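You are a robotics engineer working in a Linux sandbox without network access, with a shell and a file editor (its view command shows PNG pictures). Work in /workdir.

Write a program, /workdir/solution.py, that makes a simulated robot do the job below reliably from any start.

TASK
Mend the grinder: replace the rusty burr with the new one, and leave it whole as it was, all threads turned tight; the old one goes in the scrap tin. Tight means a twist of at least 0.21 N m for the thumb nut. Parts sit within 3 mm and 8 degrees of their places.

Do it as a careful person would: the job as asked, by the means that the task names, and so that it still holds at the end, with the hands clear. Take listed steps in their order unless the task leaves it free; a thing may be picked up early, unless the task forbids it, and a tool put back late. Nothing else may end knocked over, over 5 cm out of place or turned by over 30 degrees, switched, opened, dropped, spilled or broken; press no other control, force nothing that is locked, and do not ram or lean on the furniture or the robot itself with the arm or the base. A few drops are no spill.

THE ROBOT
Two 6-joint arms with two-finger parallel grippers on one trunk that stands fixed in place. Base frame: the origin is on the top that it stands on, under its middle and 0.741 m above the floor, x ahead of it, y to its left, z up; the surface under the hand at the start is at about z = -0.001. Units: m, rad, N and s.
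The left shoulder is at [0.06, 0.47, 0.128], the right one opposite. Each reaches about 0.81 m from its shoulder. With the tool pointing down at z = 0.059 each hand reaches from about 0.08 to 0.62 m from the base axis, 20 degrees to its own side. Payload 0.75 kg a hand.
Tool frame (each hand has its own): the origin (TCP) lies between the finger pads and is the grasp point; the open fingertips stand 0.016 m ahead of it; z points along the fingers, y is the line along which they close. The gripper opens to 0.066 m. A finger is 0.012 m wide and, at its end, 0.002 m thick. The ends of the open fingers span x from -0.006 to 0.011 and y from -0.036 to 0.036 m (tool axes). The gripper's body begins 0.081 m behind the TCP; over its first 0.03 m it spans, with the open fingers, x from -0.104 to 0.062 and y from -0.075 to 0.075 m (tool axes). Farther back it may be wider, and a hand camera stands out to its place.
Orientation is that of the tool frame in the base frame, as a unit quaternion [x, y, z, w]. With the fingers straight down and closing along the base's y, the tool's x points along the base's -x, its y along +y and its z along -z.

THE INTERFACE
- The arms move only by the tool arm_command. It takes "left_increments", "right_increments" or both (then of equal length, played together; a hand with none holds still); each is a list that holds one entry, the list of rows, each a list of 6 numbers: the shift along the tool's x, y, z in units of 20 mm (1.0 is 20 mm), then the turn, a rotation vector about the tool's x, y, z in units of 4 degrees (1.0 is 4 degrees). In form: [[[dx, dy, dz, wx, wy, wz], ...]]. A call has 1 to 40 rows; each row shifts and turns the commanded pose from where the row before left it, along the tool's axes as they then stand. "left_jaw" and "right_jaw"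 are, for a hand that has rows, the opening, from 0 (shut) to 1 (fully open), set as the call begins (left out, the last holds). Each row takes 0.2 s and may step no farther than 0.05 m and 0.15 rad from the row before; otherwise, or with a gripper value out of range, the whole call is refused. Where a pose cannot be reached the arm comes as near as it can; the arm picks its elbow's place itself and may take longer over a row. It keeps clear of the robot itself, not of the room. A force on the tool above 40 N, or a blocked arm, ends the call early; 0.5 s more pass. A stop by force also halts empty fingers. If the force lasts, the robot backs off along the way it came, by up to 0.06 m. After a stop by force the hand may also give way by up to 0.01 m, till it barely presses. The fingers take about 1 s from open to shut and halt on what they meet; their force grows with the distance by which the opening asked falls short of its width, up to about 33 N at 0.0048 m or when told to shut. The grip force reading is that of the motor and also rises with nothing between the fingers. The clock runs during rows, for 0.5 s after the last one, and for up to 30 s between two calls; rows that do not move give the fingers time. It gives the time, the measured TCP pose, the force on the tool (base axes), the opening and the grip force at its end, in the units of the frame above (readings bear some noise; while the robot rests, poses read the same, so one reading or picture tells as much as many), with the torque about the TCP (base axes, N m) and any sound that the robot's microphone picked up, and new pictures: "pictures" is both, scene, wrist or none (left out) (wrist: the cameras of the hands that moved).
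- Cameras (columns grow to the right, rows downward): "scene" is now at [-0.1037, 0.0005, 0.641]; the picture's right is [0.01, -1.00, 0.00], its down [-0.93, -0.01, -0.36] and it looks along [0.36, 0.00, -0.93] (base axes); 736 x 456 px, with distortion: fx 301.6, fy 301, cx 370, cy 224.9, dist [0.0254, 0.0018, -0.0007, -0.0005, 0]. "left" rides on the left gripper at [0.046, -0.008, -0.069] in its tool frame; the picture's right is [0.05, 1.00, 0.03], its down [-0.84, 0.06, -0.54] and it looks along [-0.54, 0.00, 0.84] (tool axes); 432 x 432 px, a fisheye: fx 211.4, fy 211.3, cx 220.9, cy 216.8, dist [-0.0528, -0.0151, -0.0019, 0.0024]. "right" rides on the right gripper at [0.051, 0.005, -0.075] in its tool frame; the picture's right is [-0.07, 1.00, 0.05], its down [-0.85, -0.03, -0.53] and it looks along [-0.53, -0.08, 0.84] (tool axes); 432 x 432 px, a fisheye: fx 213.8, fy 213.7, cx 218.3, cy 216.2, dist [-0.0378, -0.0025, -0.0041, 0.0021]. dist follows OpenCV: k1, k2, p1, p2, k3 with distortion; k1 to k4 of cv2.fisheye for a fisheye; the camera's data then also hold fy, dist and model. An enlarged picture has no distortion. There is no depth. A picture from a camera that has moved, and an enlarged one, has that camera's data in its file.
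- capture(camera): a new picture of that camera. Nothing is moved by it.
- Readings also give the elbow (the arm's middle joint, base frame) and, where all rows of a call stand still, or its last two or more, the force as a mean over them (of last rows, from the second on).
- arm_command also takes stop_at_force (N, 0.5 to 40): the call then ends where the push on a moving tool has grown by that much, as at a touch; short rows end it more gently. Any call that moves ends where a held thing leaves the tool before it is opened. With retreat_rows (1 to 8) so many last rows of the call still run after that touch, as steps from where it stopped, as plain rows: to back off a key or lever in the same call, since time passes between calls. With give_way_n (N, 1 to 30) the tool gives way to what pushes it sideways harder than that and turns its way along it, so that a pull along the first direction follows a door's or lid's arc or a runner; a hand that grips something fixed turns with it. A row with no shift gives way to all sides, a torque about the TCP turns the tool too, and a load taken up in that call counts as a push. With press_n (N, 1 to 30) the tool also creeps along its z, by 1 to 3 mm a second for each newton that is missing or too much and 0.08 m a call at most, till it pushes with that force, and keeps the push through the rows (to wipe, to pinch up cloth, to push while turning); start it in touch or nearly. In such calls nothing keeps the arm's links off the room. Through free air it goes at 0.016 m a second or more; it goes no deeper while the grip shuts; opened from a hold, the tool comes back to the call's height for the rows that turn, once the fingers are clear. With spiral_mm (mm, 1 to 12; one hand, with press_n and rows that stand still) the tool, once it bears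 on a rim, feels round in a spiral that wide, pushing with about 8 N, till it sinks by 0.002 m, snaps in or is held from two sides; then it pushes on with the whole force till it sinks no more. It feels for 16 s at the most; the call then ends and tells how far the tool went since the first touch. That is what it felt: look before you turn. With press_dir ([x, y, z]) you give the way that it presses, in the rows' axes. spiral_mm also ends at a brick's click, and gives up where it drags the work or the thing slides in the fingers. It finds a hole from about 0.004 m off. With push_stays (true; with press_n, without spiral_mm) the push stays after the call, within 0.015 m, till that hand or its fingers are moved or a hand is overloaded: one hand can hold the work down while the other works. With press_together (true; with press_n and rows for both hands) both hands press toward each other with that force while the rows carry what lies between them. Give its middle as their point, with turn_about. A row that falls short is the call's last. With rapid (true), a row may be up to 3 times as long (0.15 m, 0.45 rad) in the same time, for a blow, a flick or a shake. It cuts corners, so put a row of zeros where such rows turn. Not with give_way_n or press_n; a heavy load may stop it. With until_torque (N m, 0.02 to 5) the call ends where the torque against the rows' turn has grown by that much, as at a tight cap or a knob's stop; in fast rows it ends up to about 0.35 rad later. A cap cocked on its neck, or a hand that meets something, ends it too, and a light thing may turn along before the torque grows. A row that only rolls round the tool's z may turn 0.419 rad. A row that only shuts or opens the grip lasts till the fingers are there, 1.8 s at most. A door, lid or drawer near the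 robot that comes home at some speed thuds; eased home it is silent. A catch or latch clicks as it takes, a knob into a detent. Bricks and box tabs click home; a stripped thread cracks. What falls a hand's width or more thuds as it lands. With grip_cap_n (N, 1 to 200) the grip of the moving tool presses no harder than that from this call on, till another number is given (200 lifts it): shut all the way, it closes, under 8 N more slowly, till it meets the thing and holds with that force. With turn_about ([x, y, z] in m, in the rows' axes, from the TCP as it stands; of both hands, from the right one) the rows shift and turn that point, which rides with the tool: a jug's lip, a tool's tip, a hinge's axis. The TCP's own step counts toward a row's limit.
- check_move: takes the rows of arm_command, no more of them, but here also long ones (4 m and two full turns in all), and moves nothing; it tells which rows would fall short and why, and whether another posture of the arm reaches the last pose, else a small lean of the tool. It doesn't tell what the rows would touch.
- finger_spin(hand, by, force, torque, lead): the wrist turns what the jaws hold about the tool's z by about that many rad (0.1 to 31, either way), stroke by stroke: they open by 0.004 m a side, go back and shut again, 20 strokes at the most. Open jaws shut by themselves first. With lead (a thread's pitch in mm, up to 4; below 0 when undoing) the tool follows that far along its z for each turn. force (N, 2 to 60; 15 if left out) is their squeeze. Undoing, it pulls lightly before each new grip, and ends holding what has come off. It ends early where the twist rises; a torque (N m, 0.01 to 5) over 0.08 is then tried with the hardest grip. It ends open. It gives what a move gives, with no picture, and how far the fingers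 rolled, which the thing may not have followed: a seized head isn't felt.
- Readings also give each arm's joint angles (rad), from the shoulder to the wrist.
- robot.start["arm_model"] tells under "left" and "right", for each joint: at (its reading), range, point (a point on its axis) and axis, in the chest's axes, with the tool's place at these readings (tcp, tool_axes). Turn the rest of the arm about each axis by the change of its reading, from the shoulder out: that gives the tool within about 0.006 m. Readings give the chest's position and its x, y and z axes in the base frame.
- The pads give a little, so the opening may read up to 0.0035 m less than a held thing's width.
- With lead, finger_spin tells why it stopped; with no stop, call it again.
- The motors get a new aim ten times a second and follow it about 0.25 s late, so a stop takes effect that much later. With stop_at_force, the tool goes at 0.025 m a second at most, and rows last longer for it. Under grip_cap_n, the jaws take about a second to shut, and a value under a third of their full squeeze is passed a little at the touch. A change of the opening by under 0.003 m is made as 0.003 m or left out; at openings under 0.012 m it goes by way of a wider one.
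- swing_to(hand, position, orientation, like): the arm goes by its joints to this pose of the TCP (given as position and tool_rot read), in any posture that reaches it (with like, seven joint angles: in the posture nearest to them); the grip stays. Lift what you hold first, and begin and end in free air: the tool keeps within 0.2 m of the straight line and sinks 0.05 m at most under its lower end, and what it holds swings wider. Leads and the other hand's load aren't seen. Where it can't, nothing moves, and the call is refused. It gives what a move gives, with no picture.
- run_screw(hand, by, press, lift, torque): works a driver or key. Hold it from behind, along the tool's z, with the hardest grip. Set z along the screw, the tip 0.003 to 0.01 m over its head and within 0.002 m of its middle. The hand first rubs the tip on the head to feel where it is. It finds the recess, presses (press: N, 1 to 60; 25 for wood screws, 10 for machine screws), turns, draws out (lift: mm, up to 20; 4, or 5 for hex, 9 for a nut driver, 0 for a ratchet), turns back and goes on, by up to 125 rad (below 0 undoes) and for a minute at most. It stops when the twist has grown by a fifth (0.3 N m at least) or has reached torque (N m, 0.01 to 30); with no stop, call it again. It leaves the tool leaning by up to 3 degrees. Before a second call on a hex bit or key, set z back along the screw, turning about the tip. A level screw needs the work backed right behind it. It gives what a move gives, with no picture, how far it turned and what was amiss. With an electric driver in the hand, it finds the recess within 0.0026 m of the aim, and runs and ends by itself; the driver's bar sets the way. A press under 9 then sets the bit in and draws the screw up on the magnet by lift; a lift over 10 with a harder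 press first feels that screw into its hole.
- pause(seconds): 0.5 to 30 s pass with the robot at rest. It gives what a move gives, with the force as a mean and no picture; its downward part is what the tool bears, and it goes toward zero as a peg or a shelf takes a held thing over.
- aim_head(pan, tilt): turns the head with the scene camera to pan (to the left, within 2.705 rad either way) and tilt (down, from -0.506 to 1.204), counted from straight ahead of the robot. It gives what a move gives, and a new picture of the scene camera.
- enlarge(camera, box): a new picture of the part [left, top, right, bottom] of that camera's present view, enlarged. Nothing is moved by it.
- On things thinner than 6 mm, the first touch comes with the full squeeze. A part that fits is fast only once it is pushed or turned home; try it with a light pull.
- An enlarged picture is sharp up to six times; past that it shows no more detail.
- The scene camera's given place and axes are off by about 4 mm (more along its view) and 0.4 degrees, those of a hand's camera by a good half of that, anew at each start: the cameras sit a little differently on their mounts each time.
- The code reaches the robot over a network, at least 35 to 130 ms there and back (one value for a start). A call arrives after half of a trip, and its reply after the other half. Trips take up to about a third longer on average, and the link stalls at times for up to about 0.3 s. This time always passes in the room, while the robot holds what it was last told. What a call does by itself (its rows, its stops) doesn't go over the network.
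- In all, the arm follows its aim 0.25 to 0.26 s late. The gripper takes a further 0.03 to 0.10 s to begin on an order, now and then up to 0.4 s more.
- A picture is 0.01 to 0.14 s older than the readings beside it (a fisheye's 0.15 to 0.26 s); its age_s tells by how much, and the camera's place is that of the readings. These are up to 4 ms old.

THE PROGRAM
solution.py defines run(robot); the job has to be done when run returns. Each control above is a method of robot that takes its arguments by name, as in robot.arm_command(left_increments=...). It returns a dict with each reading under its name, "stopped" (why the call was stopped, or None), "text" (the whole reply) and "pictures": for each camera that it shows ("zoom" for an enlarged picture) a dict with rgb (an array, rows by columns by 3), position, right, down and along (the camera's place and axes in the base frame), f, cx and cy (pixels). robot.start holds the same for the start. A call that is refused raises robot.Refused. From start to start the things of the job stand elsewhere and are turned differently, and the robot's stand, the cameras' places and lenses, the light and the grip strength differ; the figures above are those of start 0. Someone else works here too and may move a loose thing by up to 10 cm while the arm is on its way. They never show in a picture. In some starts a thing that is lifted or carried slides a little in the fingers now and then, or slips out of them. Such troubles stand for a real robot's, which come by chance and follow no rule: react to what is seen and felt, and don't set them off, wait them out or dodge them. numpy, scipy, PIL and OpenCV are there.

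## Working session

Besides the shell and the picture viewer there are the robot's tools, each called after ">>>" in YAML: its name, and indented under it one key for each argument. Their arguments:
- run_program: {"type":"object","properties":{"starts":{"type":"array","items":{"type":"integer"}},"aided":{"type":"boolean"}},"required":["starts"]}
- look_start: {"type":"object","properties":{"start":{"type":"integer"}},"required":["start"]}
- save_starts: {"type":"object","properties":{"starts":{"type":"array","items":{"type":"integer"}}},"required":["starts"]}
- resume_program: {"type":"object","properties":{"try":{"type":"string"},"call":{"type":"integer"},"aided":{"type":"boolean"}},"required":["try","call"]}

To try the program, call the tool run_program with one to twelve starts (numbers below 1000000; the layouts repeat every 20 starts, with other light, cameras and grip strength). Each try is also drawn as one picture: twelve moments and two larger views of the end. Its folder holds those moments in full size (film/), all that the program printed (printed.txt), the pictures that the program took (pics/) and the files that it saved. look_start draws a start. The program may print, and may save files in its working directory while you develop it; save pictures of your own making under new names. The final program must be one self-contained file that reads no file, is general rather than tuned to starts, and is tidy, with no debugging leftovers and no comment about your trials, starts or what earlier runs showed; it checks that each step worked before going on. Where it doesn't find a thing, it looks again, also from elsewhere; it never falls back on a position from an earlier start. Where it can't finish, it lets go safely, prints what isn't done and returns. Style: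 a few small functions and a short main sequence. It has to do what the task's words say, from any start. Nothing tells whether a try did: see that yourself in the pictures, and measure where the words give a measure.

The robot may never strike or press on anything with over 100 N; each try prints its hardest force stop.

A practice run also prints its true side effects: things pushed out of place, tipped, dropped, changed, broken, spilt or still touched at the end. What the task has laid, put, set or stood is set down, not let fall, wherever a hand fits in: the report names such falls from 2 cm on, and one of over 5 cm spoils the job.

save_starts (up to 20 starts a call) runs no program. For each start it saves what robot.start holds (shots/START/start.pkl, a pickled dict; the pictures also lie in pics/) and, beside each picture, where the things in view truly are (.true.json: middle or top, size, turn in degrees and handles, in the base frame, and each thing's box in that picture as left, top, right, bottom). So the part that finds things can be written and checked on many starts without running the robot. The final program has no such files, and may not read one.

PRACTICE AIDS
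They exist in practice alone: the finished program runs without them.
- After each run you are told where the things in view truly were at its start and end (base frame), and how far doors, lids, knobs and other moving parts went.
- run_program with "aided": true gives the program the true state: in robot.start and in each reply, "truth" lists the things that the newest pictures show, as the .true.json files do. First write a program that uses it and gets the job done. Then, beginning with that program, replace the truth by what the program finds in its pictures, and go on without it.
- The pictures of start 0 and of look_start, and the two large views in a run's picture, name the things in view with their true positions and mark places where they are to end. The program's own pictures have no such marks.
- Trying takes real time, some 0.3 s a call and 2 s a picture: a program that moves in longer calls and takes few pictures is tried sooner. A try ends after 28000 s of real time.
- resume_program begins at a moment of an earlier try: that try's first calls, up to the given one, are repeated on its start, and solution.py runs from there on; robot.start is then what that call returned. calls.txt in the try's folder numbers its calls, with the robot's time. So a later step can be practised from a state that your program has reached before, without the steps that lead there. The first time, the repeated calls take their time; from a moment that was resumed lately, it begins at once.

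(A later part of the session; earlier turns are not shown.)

```bash
cd /workdir/dev && cat p3.py
```

```text
# ---------------------------------------------------------------- cameras and hands

PINCH = pose((3.5 * MM, 0, 10 * MM), (np.pi + 0.0167) * Y)  # a hand's frame in the tool's: amid the pads, z to the wrist
WRIST, MAST, STANDOFF = 0.21 * Z, -0.03 * X, 0.085
UPPER_ARM, FOREARM, BARELY = 0.306, 0.3, 100
ROW_UNITS = np.repeat([20 * MM, 4 * DEG], 3)
HAND_BOXES = MM * np.array([[(-8, -33, -6), (9, 33, 6)], [(-12, -41, 6), (15, 41, 24)], [(-16, -51, 24), (23, 51, 45)],
                            [(-28, -66, 45), (30, 66, 90)], [(-62, -25, 76), (-30, 25, 90)], [(-62, -75, 90), (108, 75, 200)]])
FINGERTIPS = MM * np.array([(0, -28, -6), (0, 28, -6)])
KNUCKLES = MM * np.array([(x, side * y, z) for x, y, z in ((-62, 25, 76), (-62, 75, 90), (108, 75, 90)) for side in (1, -1)])


def beyond(excess):
    """The cost of passing a limit by this share of its margin: no plan may do so, but what has come about may."""
    return 0 if excess < 0 else BARELY + excess if excess < 1 else np.inf


def skirt(point, berth):
    """The point, moved out as far as it takes to give the head's mast that berth."""
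    return point + unit((point - MAST) * (1, 1, 0)) * max(berth - across(point, MAST), 0)


class Camera:
    def __init__(self, robot, name, picture):
        self.robot, self.name, self.lens = robot, name, View(picture)

    def rest(self):
        """Brings the camera's pose up to date and gives what always hides its view."""
        return []

    def glance(self, blinds=()):
        blinds = [*blinds, *self.rest()]
        return View(self.robot.capture(camera=self.name)['pictures'][self.name], self.lens.pose, blinds)

    def look(self, point, radius, blinds=()):
        """An enlarged picture of what lies within `radius` of a point."""
        blinds, lens = [*blinds, *self.rest()], self.lens
        half = np.clip(lens.f[0] * radius / norm(lens.pose[:3, 3] - point), 25, 130)
        middle = np.clip(lens.project(point), half, lens.size - half)
        reply = self.robot.enlarge(camera=self.name, box=[int(v) for v in (*(middle - half), *(middle + half))])
        return View(reply['pictures']['zoom'], lens.pose, blinds)


class Hand(Camera):
    """An arm with its gripper and camera. `pose` is the reading put right by `shift` and `turn`, which pictures give;
    `grasp` is the hand's pose in the frame of the part that it holds."""

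    def __init__(self, robot, name):
        super().__init__(robot, name, robot.start['pictures'][name])
        self.shoulder = np.array([0.06, 0.47 if name == 'left' else -0.47, 0.128])
        self.shift, self.turn, self.held, self.grasp = np.zeros(3), np.eye(4), None, None
        self.note(robot.start)
        self.mount = inv(self.pose) @ self.lens.pose

    @property
    def pose(self):
        return pose(self.reading[:3, 3] + self.shift) @ self.turn @ pose(-self.reading[:3, 3]) @ self.reading

    @property
    def down(self):
        """The way down, in the tool's axes."""
        return (-(self.pose @ inv(PINCH))[2, :3]).tolist()

    def as_read(self, T):
        return pose(T[:3, 3] - self.shift) @ self.turn.T @ pose(-T[:3, 3]) @ T

    def correct(self, T):
        """Takes T for the hand's true pose."""
        self.shift, self.turn[:3, :3] = T[:3, 3] - self.reading[:3, 3], T[:3, :3] @ self.reading[:3, :3].T

    def note(self, reply):
        position, quaternion, self.force, self.torque, self.width = (
            np.array(reply[f'{self.name}_{key}']) for key in ('position', 'tool_rot', 'ft_force', 'ft_torque', 'grip_width'))
        self.reading, self.stopped = pose(position, Rotation.from_quat(quaternion).as_rotvec()) @ PINCH, reply.get('stopped')
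        part = self.held
        if part:
            part.pose = self.pose @ inv(self.grasp)
            if self.width < 12.5 * MM or 'left the tool' in (self.stopped or ''):
                part.pose = None
                self.open()
                raise Trouble(f'the {part.name} slipped out of the fingers')

    def rest(self):
        self.note(self.robot.pause(seconds=0.5))
        self.lens.pose = self.pose @ self.mount
        return [(fingers(self.width), self.pose @ inv(PINCH))]

    def calibrate(self):
        """Finds from the fingers' outline how the camera truly sits."""
        view, tool = self.look(self.pose[:3, 3], 0.055), self.pose @ inv(PINCH)
        view.blinds = []
        (seen,), (share,) = fit(view, [fingers(self.width)], [tool], shared(view.pose, spread((2, 2, 4), 0.25), [tool]))
        if share > 0.6:
            self.mount = inv(seen @ PINCH) @ view.pose

    def bearing(self, T):
        """The way from the shoulder to the wrist."""
        x, y, _ = apply(T, WRIST) - self.shoulder
        return np.arctan2(y, x)

    def strain(self, T):
        """How awkward a pose is for the arm."""
        T = self.as_read(T)
        arm = apply(T, WRIST) - self.shoulder
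        length, out, bearing = min(norm(arm), 0.605), norm(arm[:2]), self.bearing(T)
        slope = np.arctan2(arm[2], out) - np.arccos((length ** 2 + FOREARM ** 2 - UPPER_ARM ** 2) / (2 * length * FOREARM))
        forearm = Rotation.from_euler('ZY', (bearing, -np.pi / 2 - slope))
        swivel, bend, roll = np.abs((forearm.inv() * Rotation.from_matrix(T[:3, :3])).as_euler('ZYZ'))
        roll = max(roll, abs(wrap(heading(T) - bearing)))
        flip = min(0.15 - bend * np.cos(swivel), 0.22 - bend * np.sin(swivel))  # a wrist that gets straight may turn over
        return (0.15 * roll + max(0.4 - bend, 0) + beyond(max(flip, bend - 2.12, max(swivel, roll) - 2.9) / 0.1)
                + 10 * max(length - 0.54, 0) + beyond(max(0.2 - length, length - 0.582, 0.13 - out) / 0.018))

    def play(self, rows, **options):
        for i in range(0, len(rows), 40):
            self.note(self.robot.arm_command(**{f'{self.name}_increments': [np.array(rows[i:i + 40]).tolist()]}, **options))
            if self.stopped:
                return False
        return True

    def move(self, goal, pace=1.0, **options):
        """Moves by what is missing to the goal, turning the way the wrist allows; false if it was stopped."""
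        start = self.pose
        headings = [self.bearing(T) + wrap(heading(T) - self.bearing(T)) for T in (start, goal)]
        shift, turn = (goal - start)[:3, 3], headings[1] - headings[0]
        tip = unstep(inv(pose(turn=turn * Z) @ start) @ goal)[3:]
        count = int(max(norm(shift) / 0.02, (abs(turn) + norm(tip)) / 0.14) / pace) + 1
        here, berth = start[:3, 3], min(0.2, *(across(T[:3, 3], MAST) for T in (start, goal)))
        path = [self.as_read(pose(skirt(here + t * shift, berth), t * turn * Z) @ pose(-here) @ start @ pose(turn=t * tip))
                @ inv(PINCH) for t in np.linspace(0, 1, count + 1)]
        return self.play([unstep(inv(a) @ b) / ROW_UNITS for a, b in zip(path, path[1:])], **options)

    def go(self, goal, pace=1.0, **options):
        """Moves through free air, making up for what the joints' friction swallows."""
        for _ in range(3):
            if not self.move(goal, pace, **options):
                break
            if norm((goal - self.pose)[:3, 3]) < 10 * MM:
                return
        raise Trouble(f'the {self.name} arm does not get through')

    def travel(self, goal, height):
        """Goes to the goal by a way on which the hand and what it holds stay over that height."""
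        height += self.grasp[2, 3] if self.held else 15 * MM
        up, over = (raised(T, max(height - T[2, 3], 0)) for T in (self.pose, goal))
        for T, pace in ((up, 0.7), (over, 1), (goal, 0.5)):
            if norm((T - self.pose)[:3, 3]) > 6 * MM or norm(T - self.pose) > 0.05:
                self.go(T, pace)

    def park(self):
        self.travel(pose(self.shoulder * Y + (0.27, 0, 0.31)), 0.21)

    def aimed(self, goal):
        """The goal, tipped a little so that the wrist can stay where it is: the big joints stick, the wrist's don't."""
        pivot = (goal @ inv(self.grasp) if self.held else goal)[:3, 3]
        slack = (apply(self.pose, WRIST) - apply(goal, WRIST)) * (1, 1, 0)
        tip = np.cross(Z, unit(slack) * min(norm(slack), 5 * MM)) / (apply(goal, WRIST) - pivot)[2]
        return pose(pivot, tip) @ pose(-pivot) @ goal

    def settle(self, goal, tolerance):
        """Creeps up to a goal nearby."""
        for _ in range(6):
            coarse = norm(apply(self.pose, WRIST)[:2] - apply(goal, WRIST)[:2]) > 4 * MM
            target = goal if coarse else self.aimed(goal)
            miss = np.abs(target - self.pose)[:3, 3]
            if not coarse and norm(miss[:2]) < tolerance and miss[2] < 2 * MM and norm(target - self.pose) < 0.03:
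                return
            self.move(target, 0.5)

    def lower(self, goal, touch=0.0, up=Z, guided=False):
        """Comes straight down to the goal, feeling for contact on the last `touch` metres; false if it is held up.
        A part that is `guided` by the shaft is not steered sideways."""
        unloaded, before = self.force @ up, np.inf
        for _ in range(70):
            left = (self.pose - goal)[:3, 3] @ up
            if left < 0.7 * MM:
                return True
            if self.force @ up > (18 if left > touch else unloaded + 7) and before - left < 1.2 * MM:
                return False
            if left > touch:
                unloaded = self.force @ up
            before, near = left, left < touch + 15 * MM
            stride = min(left, (3 if left > touch + 4 * MM else 2) * MM) if near else min(25 * MM, left - touch - 12 * MM)
            target = raised(self.pose, -stride, up) if guided else raised(goal, left - stride, up)
            if not self.move(self.aimed(target) if near and not guided else target, 0.3):
                return False
        raise Trouble(f'the {self.name} arm does not get down')

    def feel(self):
        """Presses the held part down and lets it feel round for its hole."""
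        self.play([np.zeros(6)], press_n=7, spiral_mm=3, press_dir=self.down)

    def lift(self, height, up=Z):
        """Pulls straight up; false if it is held back."""
        start = self.pose
        for goal in (raised(start, h, up) for h in np.linspace(0, height, int(height / (20 * MM)) + 3)[1:]):
            if not self.move(goal, 0.4) or self.force @ up < -20 and (goal - self.pose)[:3, 3] @ up > 12 * MM:
                return False
        return True

    def tug(self, height):
        """Pulls up lightly; true if the held part comes over that height."""
        for _ in range(8):
            if self.held.pose[2, 3] < height and self.force[2] > -14:
                self.move(raised(self.pose, 2.5 * MM))
        return self.held.pose[2, 3] >= height

    def open(self, wide=False):
        wide, self.held = wide or self.held and self.width > 40 * MM, None
        self.play([np.zeros(6)], **{f'{self.name}_jaw': 1 if wide else 0.78})

    def close(self, part):
        opening = self.width
        self.play([np.zeros(6)], **{f'{self.name}_jaw': 0})
        if not 13 * MM < self.width < (33 if opening < 60 * MM else 58) * MM:
            self.open()
            raise Trouble(f'the fingers missed the {part.name}')
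        self.held, self.grasp = part, inv(part.pose) @ self.pose

    def see_held(self):
        """Measures how the part sits in the fingers; false if it cannot be made out."""
        part = self.held
        view = self.look(apply(part.pose, self.grasp[:3, 3] * (1, 1, 0) + part.middle * Z), min(part.radius + 10 * MM, 55 * MM))
        for doubt in (1, 5):
            prior = shared(self.pose, doubt * spread((3, 1, 3), (2, 6, 6)), [part.pose])
            (seen,), (share,) = fit(view, [part.shape], [part.pose], prior)
            if share > 0.58:
                part.pose, self.grasp = seen, inv(seen) @ self.pose
                return True
        return False
```

```bash
cd /workdir/dev && sed -n 1,420p p4.py
```

```text
# ---------------------------------------------------------------- finding things

GRID = 4 * MM


class Bench:
    """The robot and all that is known about the table."""

    def __init__(self, robot):
        self.left, self.right = self.hands = Hand(robot, 'left'), Hand(robot, 'right')
        self.scene = Camera(robot, 'scene', robot.aim_head(pan=-0.05, tilt=1.1)['pictures']['scene'])
        self.base, self.tin = Thing('grinder', BASE, 360), Thing('scrap tin', TIN, 180)
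        self.old, self.new, self.hopper, self.crank, self.nut = self.parts = make_parts()
        self.fixtures, self.troubles = np.zeros((0, 3)), (Trouble, robot.Refused)

    @property
    def table(self):
        return self.base.pose[2, 3]

    @property
    def clear_height(self):
        return self.table + STUD_TIP + 22 * MM

    @property
    def stack(self):
        """The parts that sit on the shaft, lowest first."""
        return [part for part in self.parts if part.pose is not None and not self.holds(part) and self.is_on_shaft(part.pose)]

    def is_on_shaft(self, T):
        return across(T[:3, 3], self.base.pose[:3, 3]) < 15 * MM and tilt(T) < 0.4

    def holds(self, thing):
        return thing in (self.left.held, self.right.held)

    def height(self, part):
        return part.pose[2, 3] - self.table

    def twist(self, part):
        return heading(inv(self.base.pose) @ part.pose)

    def on_shaft(self, height, twist=0):
        return self.base.pose @ pose(height * Z, twist * Z)

    def seats(self, part):
        return [self.on_shaft(part.seat) @ turn for turn in turns(part.period / DEG)]

    def perches(self, part):
        """The ways in which a part may have landed on the shaft."""
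        return [self.on_shaft(height) @ turn for height in (part.seat, SHOULDER - part.mouth)
                for turn in turns(30 if part is self.crank else 360)]

    def blinds(self, *but):
        return [(thing.shape, thing.pose) for thing in (self.base, *self.parts) if thing.pose is not None and thing not in but]


def chart(view, table):
    """A grid of points on the table, and how far each lies inside the bare part of it (below zero: outside)."""
    cells = np.moveaxis(np.mgrid[-0.25:0.62:GRID, -0.7:0.6:GRID, table:0.5], 0, -1)[:, :, 0]
    pixels = view.project(cells)
    contrast = cv2.morphologyEx(np.log(view.sample(view.tones, pixels)), cv2.MORPH_GRADIENT, np.ones((3, 3))).max(2)
    even = view.shows(pixels) & (contrast < 0.1)
    patches = cv2.connectedComponents(np.uint8(even), connectivity=4)[1]
    sizes = np.bincount(patches[even], minlength=1)
    bare = np.uint8(sizes[patches] > 0.3 * sizes.max())
    return cells, GRID * (cv2.distanceTransform(bare, cv2.DIST_L2, 5) - cv2.distanceTransform(1 - bare, cv2.DIST_L2, 5))


def disc(radius):
    return cv2.getStructuringElement(cv2.MORPH_ELLIPSE, (2 * int(radius / GRID) + 1,) * 2)


def backdrop(view, table):
    """Points on whatever wide things stand at the back of the table, taking them to rise steeply."""
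    cells, room = chart(view, table)
    wide = cv2.morphologyEx(np.uint8(room < 0), cv2.MORPH_OPEN, disc(0.09))
    depth = GRID * cv2.distanceTransform(wide, cv2.DIST_L2, 5)
    return (cells + 3 * np.minimum(depth, 0.08)[..., None] * Z)[(depth > 0) & (cells[..., 0] > 0.25)][::11]


def mast(head):
    """Points on the mast that carries the robot's head."""
    ring = np.array([turn[:3, 0] for turn in turns(30)])
    return np.vstack([t * head + ring * (0.05 if t < 0.07 else 0.035) for t in np.arange(0, 0.8, 0.03)])


def lumps(view, thing, table, nooks=()):
    """Spots where something of a thing's size interrupts the bare table, and those near the poses `nooks`."""
    cells, room = chart(view, table)
    marks = cv2.erode(cv2.morphologyEx(np.uint8(room < 0), cv2.MORPH_TOPHAT, disc(thing.radius + 16 * MM)), np.ones((4, 4)))
    for nook in nooks:
        marks |= norm(cells - nook[:3, 3], axis=2) < 0.04
    return cells[::15, ::15][cv2.dilate(marks, np.ones((25, 25)))[::15, ::15] > 0]


def sweep(view, thing, spots, count=10):
    """The few poses near those spots in which a thing fits the picture best."""
    offsets = np.mgrid[-10:11, -10:11, :1].reshape(3, -1).T * 3 * MM
    found = []
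    for spot in spots:
        slack = int(np.clip(view.f[0] * 2 * MM / norm(view.pose[:3, 3] - spot), 2, 10))
        for T in (pose(spot) @ aspect for aspect in thing.aspects()):
            pixels, normals, slopes = view.edge_terms(*view.outline(thing.shape, T), T)
            pixels = pixels + np.moveaxis(slopes[..., :3] @ (offsets @ T[:3, :3]).T, -1, 0)
            support = view.edge_support(pixels, normals, slack) - view.edge_support(pixels, normals[:, ::-1] * (1, -1), slack)
            score = support @ (1 / (np.sum((normals @ normals.T) ** 16, axis=1) + 10))  # all directions count alike
            found.append((score.max(), pose(offsets[score.argmax()]) @ T))
    poses = []
    for _, T in sorted(found, key=lambda candidate: -candidate[0]):
        if len(poses) < count and all(norm((T - other)[:3, 3]) > 0.03 or T[:3, 2] @ other[:3, 2] < 0.3 for other in poses):
            poses.append(T)
    return poses


def is_rusty(view, burr):
    red, green, _ = np.median(view.sample(view.tones - 25, view.project(apply(burr, BURR[0].outline[1:5, 1:] * Z))[None])[0], 0)
    return red > 1.4 * green


def is_credible(bench, view, thing, T):
    """Rules out the other burr, and drawings on what stands at the back."""
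    upright = bench.fixtures[bench.fixtures[:, 2] > bench.table + 0.1]
    return ((thing.shape is not BURR or is_rusty(view, T) == (thing is bench.old))
            and across(upright, apply(T, thing.middle)).min(initial=1) > 0.02)


def sight(bench, camera, thing, guesses, doubt, anyhow=False, best=0.6):
    """Looks for a loose thing within `doubt` mm of some guesses, lying as guessed or `anyhow`. Where more than the share
    `best` of its edges is found, notes its pose and gives that share."""
    found, loose = 0, spread((doubt, doubt, 1.5 if camera is bench.scene else min(doubt, 6)), (2, 2, 10))
    for guess in guesses:
        middle = apply(guess, thing.middle)
        view = camera.look(middle, thing.radius + (5 + 2 * doubt) * MM, bench.blinds(thing))
        for aspect in [guess] + (sweep(view, thing, [(*middle[:2], thing.bottom(guess))], 5) if anyhow else []):
            for T in (aspect @ turn for turn in (thing.spins if anyhow else thing.spins[:1])):
                prior = shared(pose(apply(T, thing.middle)), loose, [T]) + spread(0, (0, 0, 8))
                (seen,), (share,) = fit(view, [thing.shape], [T], prior, 110)
                if share > max(best, found) and is_credible(bench, view, thing, seen):
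                    thing.pose, found = seen, share
            if found > 0.8:
                return found
    return found


def clear(bench):
    for hand in bench.hands:
        hand.park()


def cameras(bench):
    """The head's camera, then those of the hands from places over the table."""
    yield bench.scene
    for hand, x, y in ((bench.right, 0.28, -0.2), (bench.left, 0.28, 0.2), (bench.right, 0.14, -0.24), (bench.left, 0.14, 0.24)):
        hand.travel(pose((x, y, 0.29), hand.bearing(pose((x, y, 0))) * Z), bench.clear_height)
        yield hand
        hand.park()


def find(bench, thing):
    """Looks for a loose thing where it was last seen, else searches the shaft and the table for it."""
    if bench.holds(thing) or thing in bench.stack or thing.pose is not None and sight(bench, bench.scene, thing, [thing.pose], 6):
        return
    thing.pose, share = None, 0.6
    perches = bench.perches(thing) if thing in bench.parts else []
    nooks = [other.pose for other in (bench.base, bench.tin) if other.pose is not None]
    for camera in cameras(bench):
        view = camera.glance()
        guesses = sweep(view, thing, lumps(view, thing, bench.table, nooks))
        share = sight(bench, camera, thing, guesses + perches, 4, True, share) or share
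        if share > 0.71:
            break
    clear(bench)
    if thing.pose is None:
        raise Trouble(f'the {thing.name} is nowhere to be seen')


def fit_grinder(bench, view, base, frame, doubt):
    """Fits the base, whose pose is uncertain about `frame`, together with the parts on it."""
    stack, guesses = bench.stack, [base]
    for part in stack:
        seated = part is not bench.nut and bench.height(part) < part.seat + 6 * MM
        guesses.append(base @ pose((part.seat if seated else bench.height(part)) * Z, bench.twist(part) * Z))
    prior = shared(frame, doubt, guesses) + block_diag(spread(0.01, 0.01), *(part.play for part in stack))
    return fit(view, [thing.shape for thing in (bench.base, *stack)], guesses, prior)


def orient_grinder(bench, view, position):
    """Tries the whole grinder every way round on a spot; true, with the poses noted, if its crank fits one of them."""
    stack, angles = bench.stack, np.radians(range(0, 360, 20))
    for _ in range(2):
        fits = [fit_grinder(bench, view, T, T, spread(2, (0.5, 0.5, 10))) for T in (pose(position, a * Z) for a in angles)]
        poses, shares = max(fits, key=lambda result: result[1][[0, 2, 3]].sum())  # base, hopper and crank tell the way
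        angles = heading(poses[3]) + np.radians([-3, 0, 3])
    if shares[3] < 0.6:
        return False
    bench.base.pose = pose(poses[0][:3, 3], heading(poses[0]) * Z)
    for part, T in zip(stack, poses[1:]):
        part.pose = bench.base.pose @ inv(poses[0]) @ T
    return True


def find_grinder(bench):
    """Finds the grinder, and with it the table's height."""
    bench.base.pose = np.eye(4)
    for part in (bench.old, bench.hopper, bench.crank, bench.nut):
        part.pose = pose(min(part.seat, SHOULDER + 2 * MM) * Z)
    body = Thing('grinder', [BASE[0], *(Lathe(s.outline / MM, s.rings, s.limbs, at=(0, 0, 75)) for s in HOPPER[:2])], 1)
    for camera in cameras(bench):
        overview = camera.glance()
        for guess in sweep(overview, body, lumps(overview, body, 0)):
            view = camera.look(apply(guess, 0.1 * Z), 0.12)
            (guess,), (share,) = fit(view, [body.shape], [guess], spread(8, (0.5, 0.5, 1)))
            if share > 0.6 and orient_grinder(bench, view, guess[:3, 3]):
                return
    raise Trouble('the grinder is nowhere to be seen')


def locate(bench, hand, doubt):
    """Measures where the hand is against the grinder, and how the parts sit on it; true if the topmost is seen there."""
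    stack = bench.stack
    view = hand.look(apply(bench.base.pose, 0.125 * Z), 0.07 + doubt * MM, bench.blinds(bench.base, *stack))
    poses, shares = fit_grinder(bench, view, bench.base.pose, hand.pose, spread(doubt, 0.35 * doubt))
    if shares[0] < 0.6:
        raise Trouble(f'the {hand.name} hand does not see the grinder')
    fix = bench.base.pose @ inv(poses[0])
    hand.correct(fix @ hand.pose)
    for part, T in zip(stack, poses[1:]):
        part.pose = fix @ T
    return shares[-1] > 0.55


def confirm(bench, hand, part, doubt):
    """Makes sure that a part is on top of the grinder."""
    if not locate(bench, hand, doubt):
        part.pose = None
        raise Trouble(f'the {part.name} is not on the shaft')


def free_places(bench, part, stance, *hands, spots=1):
    """Ways to put a part in that stance on bare spots, well away from all else and in easy reach of the hands."""
    cells, room = chart(bench.scene.glance(), bench.table)
    for thing in (bench.base, bench.tin, *bench.parts):
        if thing.pose is not None and not bench.holds(thing):
            room = np.minimum(room, across(cells, thing.centre) - thing.radius)
    reach = np.max([across(cells, hand.shoulder) for hand in hands], axis=0)
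    score = (np.minimum(room - part.radius, 0.055) + np.minimum(across(cells, MAST) - 0.22, 0)
             - np.abs(reach - np.clip(reach, 0.28, 0.45)) - 0.1 * across(cells, bench.base.centre))
    score[(reach < 0.21) | (room < part.radius + 0.01)] = -np.inf
    places = []
    for _ in range(spots):
        if score.max() > -np.inf:
            spot = cells.reshape(-1, 3)[score.argmax()]
            places += [pose(spot) @ turn @ stance for turn in turns(20)]
            score[across(cells, spot) < 0.08] = -np.inf
    if not places:
        raise Trouble(f'there is no room to put the {part.name} down')
    return places


# ---------------------------------------------------------------- choosing grasps

def obstacles(bench, part, place):
    """Points on the things that a hand may run into when it has the part at that place."""
    beneath = (bench.base, *bench.stack) if bench.is_on_shaft(place) else ()
    points = np.vstack([bench.fixtures] + [apply(thing.pose, thing.points[::2]) for thing in (bench.base, *bench.parts)
                                           if thing.pose is not None and thing not in (part, *beneath)])
    return points[across(points, place[:3, 3]) < 0.25]


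def awkwardness(bench, hand, part, place, grasp):
    """How hard it is to get at the part in that place with that grasp."""
    T, floor = place @ grasp, part.bottom(place)
    gap = apply(T, KNUCKLES)[:, 2].min() - floor
    tips = apply(T, FINGERTIPS)[:, 2].min() - floor
    cost = 0.5 * tilt(T) + 100 * max(8 * MM - tips, 0) + beyond(-tips / (8 * MM))
    if gap < -2 * MM or cost == np.inf:
        return np.inf
    way = [T @ pose(STANDOFF * t * Z) for t in ((0,) if bench.is_on_shaft(place) else (0, 0.5, 1))]
    way += [raised(way[-1], t * max(bench.clear_height + grasp[2, 3] - way[-1][2, 3], 0)) for t in (0.33, 0.67, 1)]
    for W in way:
        cost += hand.strain(W)
        if cost == np.inf:
            return cost
    points = obstacles(bench, part, place)
    p = np.vstack([apply(inv(W), points) for W in way])[:, None]
    gap = min(gap, norm(np.maximum(np.maximum(HAND_BOXES[:, 0] - p, p - HAND_BOXES[:, 1]), 0), axis=2).min(initial=1))
    return cost + 40 * max(0.03 - gap, 0) + beyond((5 * MM - gap) / (7 * MM))


def choose_place(bench, hand, part, grasp, places):
    """The place that is easiest with this grasp, and how awkward it is."""
    costs = [awkwardness(bench, hand, part, place, grasp) for place in places]
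    return places[np.argmin(costs)], min(costs)


def choose_grasp(bench, hand, part, grasps, places, origin=None, least=BARELY):
    """The grasp that best suits both where the part is and one of the places that it is to go to, if any does."""
    costs = [awkwardness(bench, hand, part, part.pose if origin is None else origin, grasp) for grasp in grasps if places]
    best = None
    for i in np.argsort(costs):
        if costs[i] < least - 0.1:
            cost = costs[i] + choose_place(bench, hand, part, grasps[i], places)[1]
            best, least = (grasps[i], cost) if cost < least else (best, least)
    return best


def need_grasp(bench, hand, part, *choices):
    grasp = choose_grasp(bench, hand, part, *choices)
    if grasp is None:
        raise Trouble(f'the {hand.name} hand cannot get at the {part.name}')
    return grasp


# ---------------------------------------------------------------- taking and putting

def face_grinder(bench, hand):
    """Brings the open hand to where it sees the whole grinder, and finds out where it truly is."""
    facing = pose(bench.base.pose[:3, 3], hand.bearing(bench.base.pose) * Z)
    views = [facing @ pose((-0.03 - 0.1 * lean, 0, 0.245 - 0.05 * lean), -lean * Y) for lean in (0.1, 0.3, 0.5, 0.7)]
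    hand.open()
    hand.travel(min(views, key=hand.strain), bench.clear_height)
    locate(bench, hand, 11)


def come_over(bench, hand, part, grasp):
    """Brings the hand over a part on the shaft and looks at it closely; gives the hand's pose at that grasp."""
    def goal():
        return pose(apply(part.pose, grasp[:3, 3]), heading(part.pose) * Z) @ pose(-grasp[:3, 3]) @ grasp

    hand.travel(raised(goal(), bench.clear_height + 5 * MM - goal()[2, 3]), bench.clear_height - 10 * MM)
    confirm(bench, hand, part, 3)
    return goal()


def take_off(bench, hand, part, places):
    """Draws the topmost part off the shaft."""
    if part is bench.nut:
        unscrew(bench, hand)
    else:
        face_grinder(bench, hand)
        if not hand.lower(come_over(bench, hand, part, need_grasp(bench, hand, part, part.grasps, places))):
            raise Trouble(f'something is in the way to the {part.name}')
        hand.close(part)
    if not hand.lift(bench.clear_height - part.pose[2, 3]):
        hand.open()
        raise Trouble(f'the {part.name} does not come off')


def look_again(bench, hand, thing, doubt, anyhow=False):
    if not sight(bench, hand, thing, [thing.pose], doubt, anyhow):
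        thing.pose = None
        raise Trouble(f'the {thing.name} is not where it should be')


def pick_up(bench, hand, part, grasps, places):
    """Takes a part from the table, looking at it twice on the way in."""
    hand.open(wide=part is bench.hopper and tilt(part.pose) > 0.5)
    hand.travel(part.pose @ need_grasp(bench, hand, part, grasps, places) @ pose(STANDOFF * Z), bench.clear_height)
    centre = part.centre  # as the scene camera tells it, like the places of the things round it
    look_again(bench, hand, part, 10, anyhow=True)
    grasp = need_grasp(bench, hand, part, grasps, places, pose(centre - part.centre) @ part.pose, np.inf)
    ready = part.pose @ grasp @ pose(STANDOFF * Z)
    hand.travel(ready, bench.clear_height if norm(ready - hand.pose) > 0.5 else 0)
    hand.go(part.pose @ grasp @ pose(0.035 * Z), 0.5)
    look_again(bench, hand, part, 4)
    goal = part.pose @ grasp
    if not hand.lower(goal, 6 * MM, goal[:3, 2]) and norm((goal - hand.pose)[:3, 3]) > 7 * MM:
        raise Trouble(f'something is in the way to the {part.name}')
    hand.close(part)
    hand.grasp = hand.grasp @ pose((inv(hand.grasp) @ grasp)[1, 3] * Y)  # the jaws centre what they close on
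    hand.lift(STANDOFF, goal[:3, 2])


def hover(bench, hand, places):
    """Carries the held part to the easiest of the places, stopping short of it, and gives that place."""
    place, cost = choose_place(bench, hand, hand.held, hand.grasp, places)
    if cost == np.inf:
        raise Trouble(f'the place for the {hand.held.name} is out of reach')
    hand.travel(raised(place @ hand.grasp @ pose(0.06 * Z), 0.03), bench.clear_height)
    return place


def set_down(bench, hand, place):
    """Stands the held part on the place below it, and looks whether it stays there."""
    part = hand.held
    hand.see_held()
    hand.go(raised(place @ hand.grasp, 0.035), 0.5)
    if hand.lower(raised(place @ hand.grasp, -0.025), 0.043) or part.pose[2, 3] > place[2, 3] + 0.018:
        raise Trouble(f'the {part.name} finds no footing')
    hand.open()
    hand.lift(0.06, hand.pose[:3, 2])
    look_again(bench, hand, part, 4)


def rescues(bench, hand, part):
    """What may help with a part that lies badly, best first: which hand moves which part to which places."""
    righted = part.rolled(free_places(bench, part, part.stances[int(tilt(part.pose) > 2.3)], hand, spots=3))
    yield hand, part, righted
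    same = min(part.stances, key=lambda T: abs(tilt(T) - tilt(part.pose)) - 0.01 * T[2, :3] @ part.pose[2, :3])
    yield hand, part, part.rolled([T for T in free_places(bench, part, same, hand, spots=3)[::2]
                                   if choose_grasp(bench, hand, part, part.rescues, righted, T) is not None])
    for other in (bench.new, bench.hopper, bench.crank, bench.nut):
        if other not in (part, *bench.stack) and other.pose is not None and part.gap(other) < 0.05:
            yield hand, other, free_places(bench, other, other.stances[0], hand, bench.right)
    helper = bench.left if hand is bench.right else bench.right
    yield helper, part, part.rolled(free_places(bench, part, same, hand, helper))


def stand_ready(bench, hand, part, places):
    """Gets a loose part on its foot, where the hand can take it to one of the places."""
    for _ in range(7):
        if tilt(part.pose) < 0.5 and choose_grasp(bench, hand, part, part.grasps, places) is not None:
            return
        for helper, piece, spots in rescues(bench, hand, part):
            if choose_grasp(bench, helper, piece, piece.rescues, spots) is not None:
                pick_up(bench, helper, piece, piece.rescues, spots)
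                set_down(bench, helper, hover(bench, helper, spots))
                helper.park()
                find(bench, piece)
```

```bash
cd /workdir/dev && sed -n 420,700p p4.py; cat t26.py; cat t25.py; cat log.py
```

```text
                find(bench, piece)
                break
        else:
            break
    raise Trouble(f'no hand can get at the {part.name}')


def fetch(bench, hand, part, places):
    """Gets a part into the hand, wherever it is, with a grasp that suits one of the places."""
    if part in bench.stack:
        take_off(bench, hand, part, places)
    elif hand.held is not part:
        stand_ready(bench, hand, part, places)
        pick_up(bench, hand, part, part.grasps, places)


def put_away(bench, hand):
    """Sets down what the hand holds on a free spot."""
    hand.park()
    part = hand.held
    for stance in part.stances:
        places = free_places(bench, part, stance, hand)
        if choose_place(bench, hand, part, hand.grasp, places)[1] < np.inf:
            break
    set_down(bench, hand, hover(bench, hand, places))
    hand.park()


def outlook(bench, hand, T):
    """How much of the grinder the hand's camera would see past the held part from that pose."""
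    view = copy(hand.lens)
    view.pose, view.blinds = T @ hand.mount, [(fingers(hand.width), T @ inv(PINCH)), (hand.held.shape, T @ inv(hand.grasp))]
    return sum(len(points) for points, _ in outlines(view, *zip(*((t.shape, t.pose) for t in (bench.base, *bench.stack)))))


def line_up(bench, hand, seat):
    """Brings the held part exactly over the stud."""
    part, over = hand.held, raised(seat, STUD_TIP + 18 * MM - hand.held.seat)
    aside = [over @ turn @ pose((20 * MM + 0.8 * part.middle[2]) * X) @ turn.T @ hand.grasp for turn in turns(45)]
    hand.travel(min(aside, key=lambda T: hand.strain(T) - outlook(bench, hand, T) / 100), bench.clear_height)
    if not hand.see_held() or awkwardness(bench, hand, part, seat, hand.grasp) == np.inf:
        put_away(bench, hand)
        raise Trouble(f'the {part.name} sits askew in the fingers')
    locate(bench, hand, 6)
    hand.go(over @ hand.grasp, 0.5)
    hand.see_held()
    hand.settle(over @ hand.grasp, 0.7 * MM)


def put_on(bench, hand, seat):
    """Lowers the held part over the shaft down to its seat."""
    part = hand.held
    line_up(bench, hand, seat)
    entry, through = STUD_TIP - part.mouth - part.seat, max(SHOULDER - part.mouth - 4 * MM - part.seat, 2 * MM)
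    for _ in range(3):
        if not hand.lower(raised(seat, through) @ hand.grasp, entry - through + 2 * MM):
            hand.feel()
        if across(part.pose[:3, 3], seat[:3, 3]) > 8 * MM:
            raise Trouble(f'the {part.name} has slid off the shaft')
    if bench.height(part) < part.seat + through + 2 * MM:
        hand.lower(raised(seat, -8 * MM) @ hand.grasp, 12 * MM, guided=True)
    if bench.height(part) > part.seat + 3 * MM:
        hand.see_held()  # it may have slid in the fingers
    if not -5 * MM < bench.height(part) - part.seat < 3 * MM:
        raise Trouble(f'the {part.name} does not come to rest on its seat')
    hand.open()
    hand.lift(bench.clear_height + 10 * MM - hand.pose[2, 3])


# ---------------------------------------------------------------- the nut

def at_nut(bench, height, twist, lean):
    return bench.on_shaft(height + NUT_GRIP * MM, twist) @ pose(turn=-lean * Y)


def choose_stroke(bench, hand):
    """The hand's lean, and its twists at the two ends of the longest stroke round the shaft that the arm allows."""
    ahead = hand.bearing(bench.base.pose) - heading(bench.base.pose)
    for arc, lean in np.radians([(315, 0), (135, 12), (90, 12), (90, 22), (45, 30)]):
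        twists = ahead + np.linspace(-arc, arc, 9) / 2
        if all(hand.strain(at_nut(bench, bench.nut.seat + 12 * MM, twist, lean)) < BARELY for twist in twists):
            return lean, twists[[0, -1]]
    raise Trouble('the thumb nut is out of reach')


def come_down_to_nut(bench, hand):
    nut = bench.nut
    face_grinder(bench, hand)
    lean, ends = choose_stroke(bench, hand)
    hand.lower(raised(come_over(bench, hand, nut, inv(nut.pose) @ at_nut(bench, bench.height(nut), ends.mean(), lean)), 3 * MM))
    return lean, ends


def grip_nut(bench, hand, lean, first, last):
    """Takes the nut by the flats next to the twist `first`; gives the turn that is left until `last`."""
    nut, over = bench.nut, (18 if lean else 3) * MM
    if lean:  # a leaning hand sways as it turns, so it has to pass over the crank's knob
        hand.lift(over)
    hand.go(at_nut(bench, bench.height(nut) + over, first, lean), 1 if lean else 1.8, rapid=True)
    near = first + np.sign(last - first) * 17 * DEG
    for _ in range(4):
        confirm(bench, hand, nut, 2)
        twist = near + wrap(bench.twist(nut) - near, nut.period)
        hand.lower(at_nut(bench, bench.height(nut) + 3 * MM, twist, lean))
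        hand.settle(at_nut(bench, bench.height(nut), twist, lean), 1.3 * MM)
        hand.close(nut)
        if 7.5 * MM < hand.grasp[2, 3] < 16 * MM:
            return last - twist
        hand.open()
    raise Trouble('the fingers get no good hold of the thumb nut')


def turn_nut(bench, hand, turn, **options):
    axis = bench.base.pose[:3, 3]
    return hand.move(pose(axis + LEAD * turn * Z, turn * Z) @ pose(-axis) @ hand.pose, **options)


def unscrew(bench, hand):
    """Turns the nut until it comes away at a light pull."""
    nut, nearly_off = bench.nut, bench.table + bench.nut.seat - 2 * MM
    lean, (first, last) = come_down_to_nut(bench, hand)
    for stroke in range(70):
        turn = grip_nut(bench, hand, lean, first, last)
        height = nut.pose[2, 3] + LEAD * turn
        if stroke or height < nearly_off:
            turn_nut(bench, hand, turn)
        if height > nearly_off and hand.tug(height + 2.5 * MM):
            return
        hand.open()
    raise Trouble('the thumb nut does not come loose')


def run_down(bench, hand, turn):
    """Screws the nut on by that turn, pressing lightly until its thread has taken; false if it gets stiff."""
    height = bench.height(bench.nut)
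    options = dict(press_n=1, press_dir=hand.down) if height > bench.nut.seat - 1.5 * MM else {}
    free = turn_nut(bench, hand, turn, pace=0.4 if height < SHOULDER + 2.5 * MM else 1, until_torque=0.15, **options)
    if bench.height(bench.nut) > bench.nut.seat + 4 * MM:
        raise Trouble('the thumb nut has come off its thread')
    hand.open()
    return free


def wring(bench, hand):
    """Turns the nut on by small steps; true once the twist reads twice what counts as tight, as friction adds to it."""
    twists = [0]
    while len(twists) < 40 and min(twists[-2:]) < 2 * TIGHT:
        turn_nut(bench, hand, -DEG)
        twists.append(hand.torque[2])
    hand.open()
    return min(twists[-2:]) >= 2 * TIGHT


# ---------------------------------------------------------------- the steps of the job

def survey(bench):
    for hand in bench.hands:
        hand.calibrate()
    find_grinder(bench)
    clear(bench)
    bench.fixtures = np.vstack([backdrop(bench.scene.glance(), bench.table), mast(bench.scene.lens.pose[:3, 3])])


def lay_aside(bench, part):
    hand = bench.right
    find(bench, part)
    if part in bench.stack or hand.held is part:
        places = free_places(bench, part, part.stances[0], hand)
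        fetch(bench, hand, part, places)
        set_down(bench, hand, hover(bench, hand, places))


def in_tin(bench, part):
    return np.all(np.abs(apply(inv(bench.tin.pose) @ part.pose, part.middle)) < (0.06, 0.045, 0.04))


def scrap(bench, part):
    hand, tin = bench.left, bench.tin
    find(bench, tin)
    find(bench, part)
    if not in_tin(bench, part):
        places = [pose(apply(tin.pose, 4 * MM * Z)) @ turn for turn in turns(20)]
        fetch(bench, hand, part, places)
        place = hover(bench, hand, places)
        hand.see_held()
        look_again(bench, hand, tin, 10)
        tin.pose[2, 3] = bench.table
        set_down(bench, hand, pose(apply(tin.pose, 4 * MM * Z), heading(place) * Z))
        hand.park()
        find(bench, tin)
    if not in_tin(bench, part):
        raise Trouble(f'the {part.name} is not in the scrap tin')


def prepare(bench, *parts):
    """Rights what has fallen over, while the bare grinder leaves most room for that."""
    for part in parts:
        find(bench, part)
        stand_ready(bench, bench.right, part, bench.seats(part))


def is_seated(bench, part):
    confirm(bench, bench.right, part, 3)
    askew = part in (bench.hopper, bench.crank) and abs(wrap(bench.twist(part), part.period)) > 6 * DEG
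    return bench.height(part) < part.seat + 2 * MM and not askew


def mount(bench, part):
    hand = bench.right
    find(bench, part)
    if part in bench.stack:
        face_grinder(bench, hand)
        if is_seated(bench, part):
            return
    fetch(bench, hand, part, bench.seats(part))
    put_on(bench, hand, choose_place(bench, hand, part, hand.grasp, bench.seats(part))[0])
    if not is_seated(bench, part):
        raise Trouble(f'the {part.name} does not sit right')


def tighten(bench, nut):
    """Screws the nut tight, backing it off again if it binds too high or pulls the crank round."""
    hand = bench.right
    if nut not in bench.stack:
        mount(bench, nut)
    lean, (last, first) = come_down_to_nut(bench, hand)
    for _ in range(70):
        if not run_down(bench, hand, grip_nut(bench, hand, lean, first, last)):
            grip_nut(bench, hand, lean, (first + last) / 2 + 45 * DEG, last)
            if wring(bench, hand):
                confirm(bench, hand, nut, 2)
                if bench.height(nut) < SHOULDER + 2 * MM and abs(bench.twist(bench.crank)) < 7 * DEG:
                    return
                turn_nut(bench, hand, grip_nut(bench, hand, lean, last, first))
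                hand.open()
    raise Trouble('the thumb nut does not get tight')


def let_go(bench):
    for hand in bench.hands:
        if hand.held:
            put_away(bench, hand)


def attempt(bench, job, *things):
    """Does a step, starting over after trouble; false if it never works."""
    for _ in range(7):
        try:
            clear(bench)
            job(bench, *things)
            return True
        except bench.troubles as trouble:
            print(f'Trouble: {trouble}.')
    return False


def run(robot):
    bench = Bench(robot)
    steps = [('find the grinder', survey),
             *((f'take off the {part.name}', lay_aside, part) for part in (bench.nut, bench.crank, bench.hopper)),
             ('put the rusty burr in the scrap tin', scrap, bench.old),
             ('stand the parts ready', prepare, bench.hopper, bench.crank, bench.nut),
             *((f'put on the {part.name}', mount, part) for part in (bench.new, bench.hopper, bench.crank, bench.nut)),
             ('tighten the thumb nut', tighten, bench.nut),
             ('check that the rusty burr is still in the scrap tin', scrap, bench.old)]
    while steps and attempt(bench, *steps[0][1:]):
        steps.pop(0)
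    left_over = [words for words, *_ in steps] + ([] if attempt(bench, let_go) else ['get the hands clear'])
    print(f'Not done: {"; ".join(left_over)}.' if left_over else 'The grinder is mended.')
import os,sys; os.environ['OMP_NUM_THREADS']='1'; args=sys.argv[1:]; sys.argv=['x']
from ov import *
class B: fixtures=np.zeros((0,3)); table=0; old=None; scene=None; blinds=staticmethod(lambda t:[])
class C:
    def look(s,*a): return s.v
run=args[0]; F=fits(run); part=make_parts()[int(args[1])]; out=[]; done=set(); t=time.time()
m=picmap(run); k=[k for k in sorted(m) if 'scene' in m[k]][2]; sv=View(load(m[k]))
B.table=[f for f in F.values() if 'face_grinder' in f['who']][0]['guesses'][0][2,3]
B.fixtures=np.vstack([backdrop(sv,B.table),mast(sv.pose[:3,3])])
for n,f in F.items():
    if int(args[2])<f['call']<int(args[3]) and 'sight<find' in f['who'] and f['call'] not in done and time.time()-t<260:
        done.add(f['call']); cam=C(); cam.v,f=getview(run,n); B.scene=cam if f['camera'][2,3]>0.55 else None
        s=sight(B,cam,part,f['guesses'],4,True,0.55)
        if s: out.append((round(float(s),2),f['call'],'S' if B.scene else 'H',*np.round(part.centre*100).astype(int).tolist()))
print(run,part.name,len(done),f'{time.time()-t:.0f}s',sorted(out,reverse=True)[:12])
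import os,sys; os.environ['OMP_NUM_THREADS']='1'; args=sys.argv[1:]; sys.argv=['x']
from ov import *
class B: fixtures=np.zeros((0,3)); table=0; old=None; scene=None; blinds=staticmethod(lambda t:[])
class C:
    def look(s,*a): return s.v
ims=[]; run=args[0]; F=fits(run); nut=make_parts()[-1]
for c in map(int,args[1:]):
    n=[n for n,f in F.items() if f['call']==c][0]; cam=C(); cam.v,f=getview(run,n); B.scene=cam if f['camera'][2,3]>0.55 else None
    nut.pose=f['guesses'][0]; t=time.time(); s=sight(B,cam,nut,f['guesses'],10 if 'again' in f['who'] else 4,True,0.3)
    print(c,'scene' if B.scene else 'hand',round(s,2),round(tilt(nut.pose)/DEG),round(np.degrees(np.arctan2(nut.pose[1,2],nut.pose[0,2]))),f'{time.time()-t:.0f}s',end=' | '); ims.append(draw(cam.v,[NUT],[nut.pose]))
mont(ims,'v1.png',len(ims),220)


# ---------------------------------------------------------------- development log
import sys, time, pickle, os, traceback
from PIL import Image
np.set_printoptions(precision=3, suppress=True, linewidth=200)
_LOG = open('dev.log', 'w'); _N = [0]; _CALL = [0]; _FITS = []
def _say(*a): print(*a, file=_LOG, flush=True)
def _fmt(T):
    v = unstep(T); R = T[:3, :3]; h = heading(T); t = unstep(pose(turn=-h * Z) @ T)[3:]
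    return f'({v[0]*1e3:.1f},{v[1]*1e3:.1f},{v[2]*1e3:.1f}|h{h/DEG:.1f} t{t[0]/DEG:.1f},{t[1]/DEG:.1f})'
def _who(depth=2):
    names = []; f = sys._getframe(depth)
    while f and f.f_code.co_name != 'run':
        if not f.f_code.co_name.startswith(('<', '_')): names.append(f.f_code.co_name)
        f = f.f_back
    return '<'.join(names[:3])
_NAMES = {id(BASE): 'base', id(HOPPER): 'hopper', id(CRANK): 'crank', id(NUT): 'nut', id(BURR): 'burr', id(TIN): 'tin'}
_fit = fit
def fit(view, shapes, guesses, prior, *a):
    poses, shares = _fit(view, shapes, guesses, prior, *a); _N[0] += 1
    names = [_NAMES.get(id(s), '?') for s in shapes]
    _say(f'  FIT{_N[0]} c{view.call} {_who()}', *(f'{n} {q:.2f} {_fmt(inv(g) @ T)}' for n, q, g, T in zip(names, shares, guesses, poses)))
    _FITS.append(dict(n=_N[0], call=view.call, camera=view.pose, names=names, guesses=guesses, poses=poses, prior=prior, shares=shares, who=_who(),
                      blinds=[(_NAMES.get(id(s)) or float(s[0].corners[0, 1] * 2), T) for s, T in view.blinds]))
    return poses, shares
_vinit = View.__init__
def _vi(self, *a, **k): _vinit(self, *a, **k); self.call = _CALL[0]
View.__init__ = _vi
_note = Hand.note
def _nt(self, reply):
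    try: _note(self, reply)
    finally:
        rel = _fmt(inv(_B[0].base.pose) @ (self.held.pose if self.held else self.pose)) if _B and _B[0].base.pose is not None else ''
        _say(f'c{_CALL[0]} t{reply["t"]:.0f} {self.name[0]} {_who()} {_fmt(self.pose)} {"P" if self.held else "H"}{rel} F{np.round(self.force).astype(int)} M{self.torque[2]:.2f} w{self.width*1e3:.1f}', (reply.get('stopped') or '')[:70], *(v for k, v in reply.items() if 'sound' in k or 'heard' in k))
Hand.note = _nt
_B = []
_binit = Bench.__init__
def _bi(self, robot): _binit(self, robot); _B.append(self)
Bench.__init__ = _bi
class _Spy:
    def __init__(self, robot): self._r = robot
    def __getattr__(self, name):
        value = getattr(self._r, name)
        if name in ('start', 'Refused'): return value
        def call(**k):
            _CALL[0] += 1; r = value(**k)
            if r.get('truth'): _say('  TRUE', *(f"{t['name'][:6]}{np.round(np.array(t['centre'])*1e3).astype(int)}y{t['yaw']:.0f}t{t['tilt']}" for t in r['truth'] if 'centre' in t and t['name'] != 'leaflet'))
            return r
        return call
_Trouble = Trouble.__init__
def _ti(self, *a): _Trouble(self, *a); _say('TROUBLE', f'c{_CALL[0]}', *a); print(f'[c{_CALL[0]}]', end=' ')
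Trouble.__init__ = _ti
_run = run
def run(robot):
    t0 = time.time()
    try: _run(_Spy(robot))
    except Trouble: pass
    except Exception as e: _say(traceback.format_exc()); print('CRASH', repr(e)[:150], [f.name for f in traceback.extract_tb(e.__traceback__)][-4:])
    finally: pickle.dump(_FITS, open('fits.pkl', 'wb')); print(f'real {time.time()-t0:.0f}s cpu {time.process_time():.0f}s')
```

```bash
cd /workdir/dev && cat ov.py | head -60; cat mk.sh; python3 t25.py 033_start10 1208 1151 1149 1170
```

```text
"""ov.py RUN fitnumbers... : overlays"""
from dv import *
import os
SH=dict(base=BASE,hopper=HOPPER,crank=CRANK,nut=NUT,burr=BURR,tin=TIN)
_c={}
def fits(run):
    if run not in _c: _c[run]={f['n']:f for f in pickle.load(open(f'/workdir/runs/{run}/fits.pkl','rb'))}
    return _c[run]
def picmap(run):
    k=run+'p'
    if k not in _c:
        calls=[int(l.split()[0].strip(':.')) for l in open(f'/workdir/runs/{run}/calls.txt') if l.split() and l.split()[0].strip(':.').isdigit() and any(w in l for w in ('enlarge','capture','aim_head'))]
        files=sorted((f for f in glob.glob(f'/workdir/runs/{run}/pics/*.png') if not os.path.basename(f).startswith('000')),key=lambda f:int(os.path.basename(f).split('_')[0]))
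        _c[k]=dict(zip(calls[::-1],files[::-1]))
    return _c[k]
def getview(run,n):
    f=fits(run)[n]
    v=View(load(picmap(run)[f['call']]),f['camera'],[(SH[s] if isinstance(s,str) else fingers(s-0.0002),T) for s,T in f['blinds']])
    return v,f
if __name__=='__main__':
    ims=[]
    for a in sys.argv[1:]:
        if '_' in a: run=a; continue
        v,f=getview(run,int(a)); ims.append(draw(v,[SH[s] for s in f['names']],f['poses']))
    mont(ims,'/workdir/dev/v1.png',3 if len(ims)!=4 else 2,520 if len(ims)!=4 else 700)
#!/bin/bash
cd /workdir/dev; cat "$@" > ../solution.py
1208 hand 1.0 92 -5 1s | 1151 hand 0.95 92 -118 2s | 1149 hand 0.95 92 -118 2s | 1170 hand 0.7 88 154 1s | 
```

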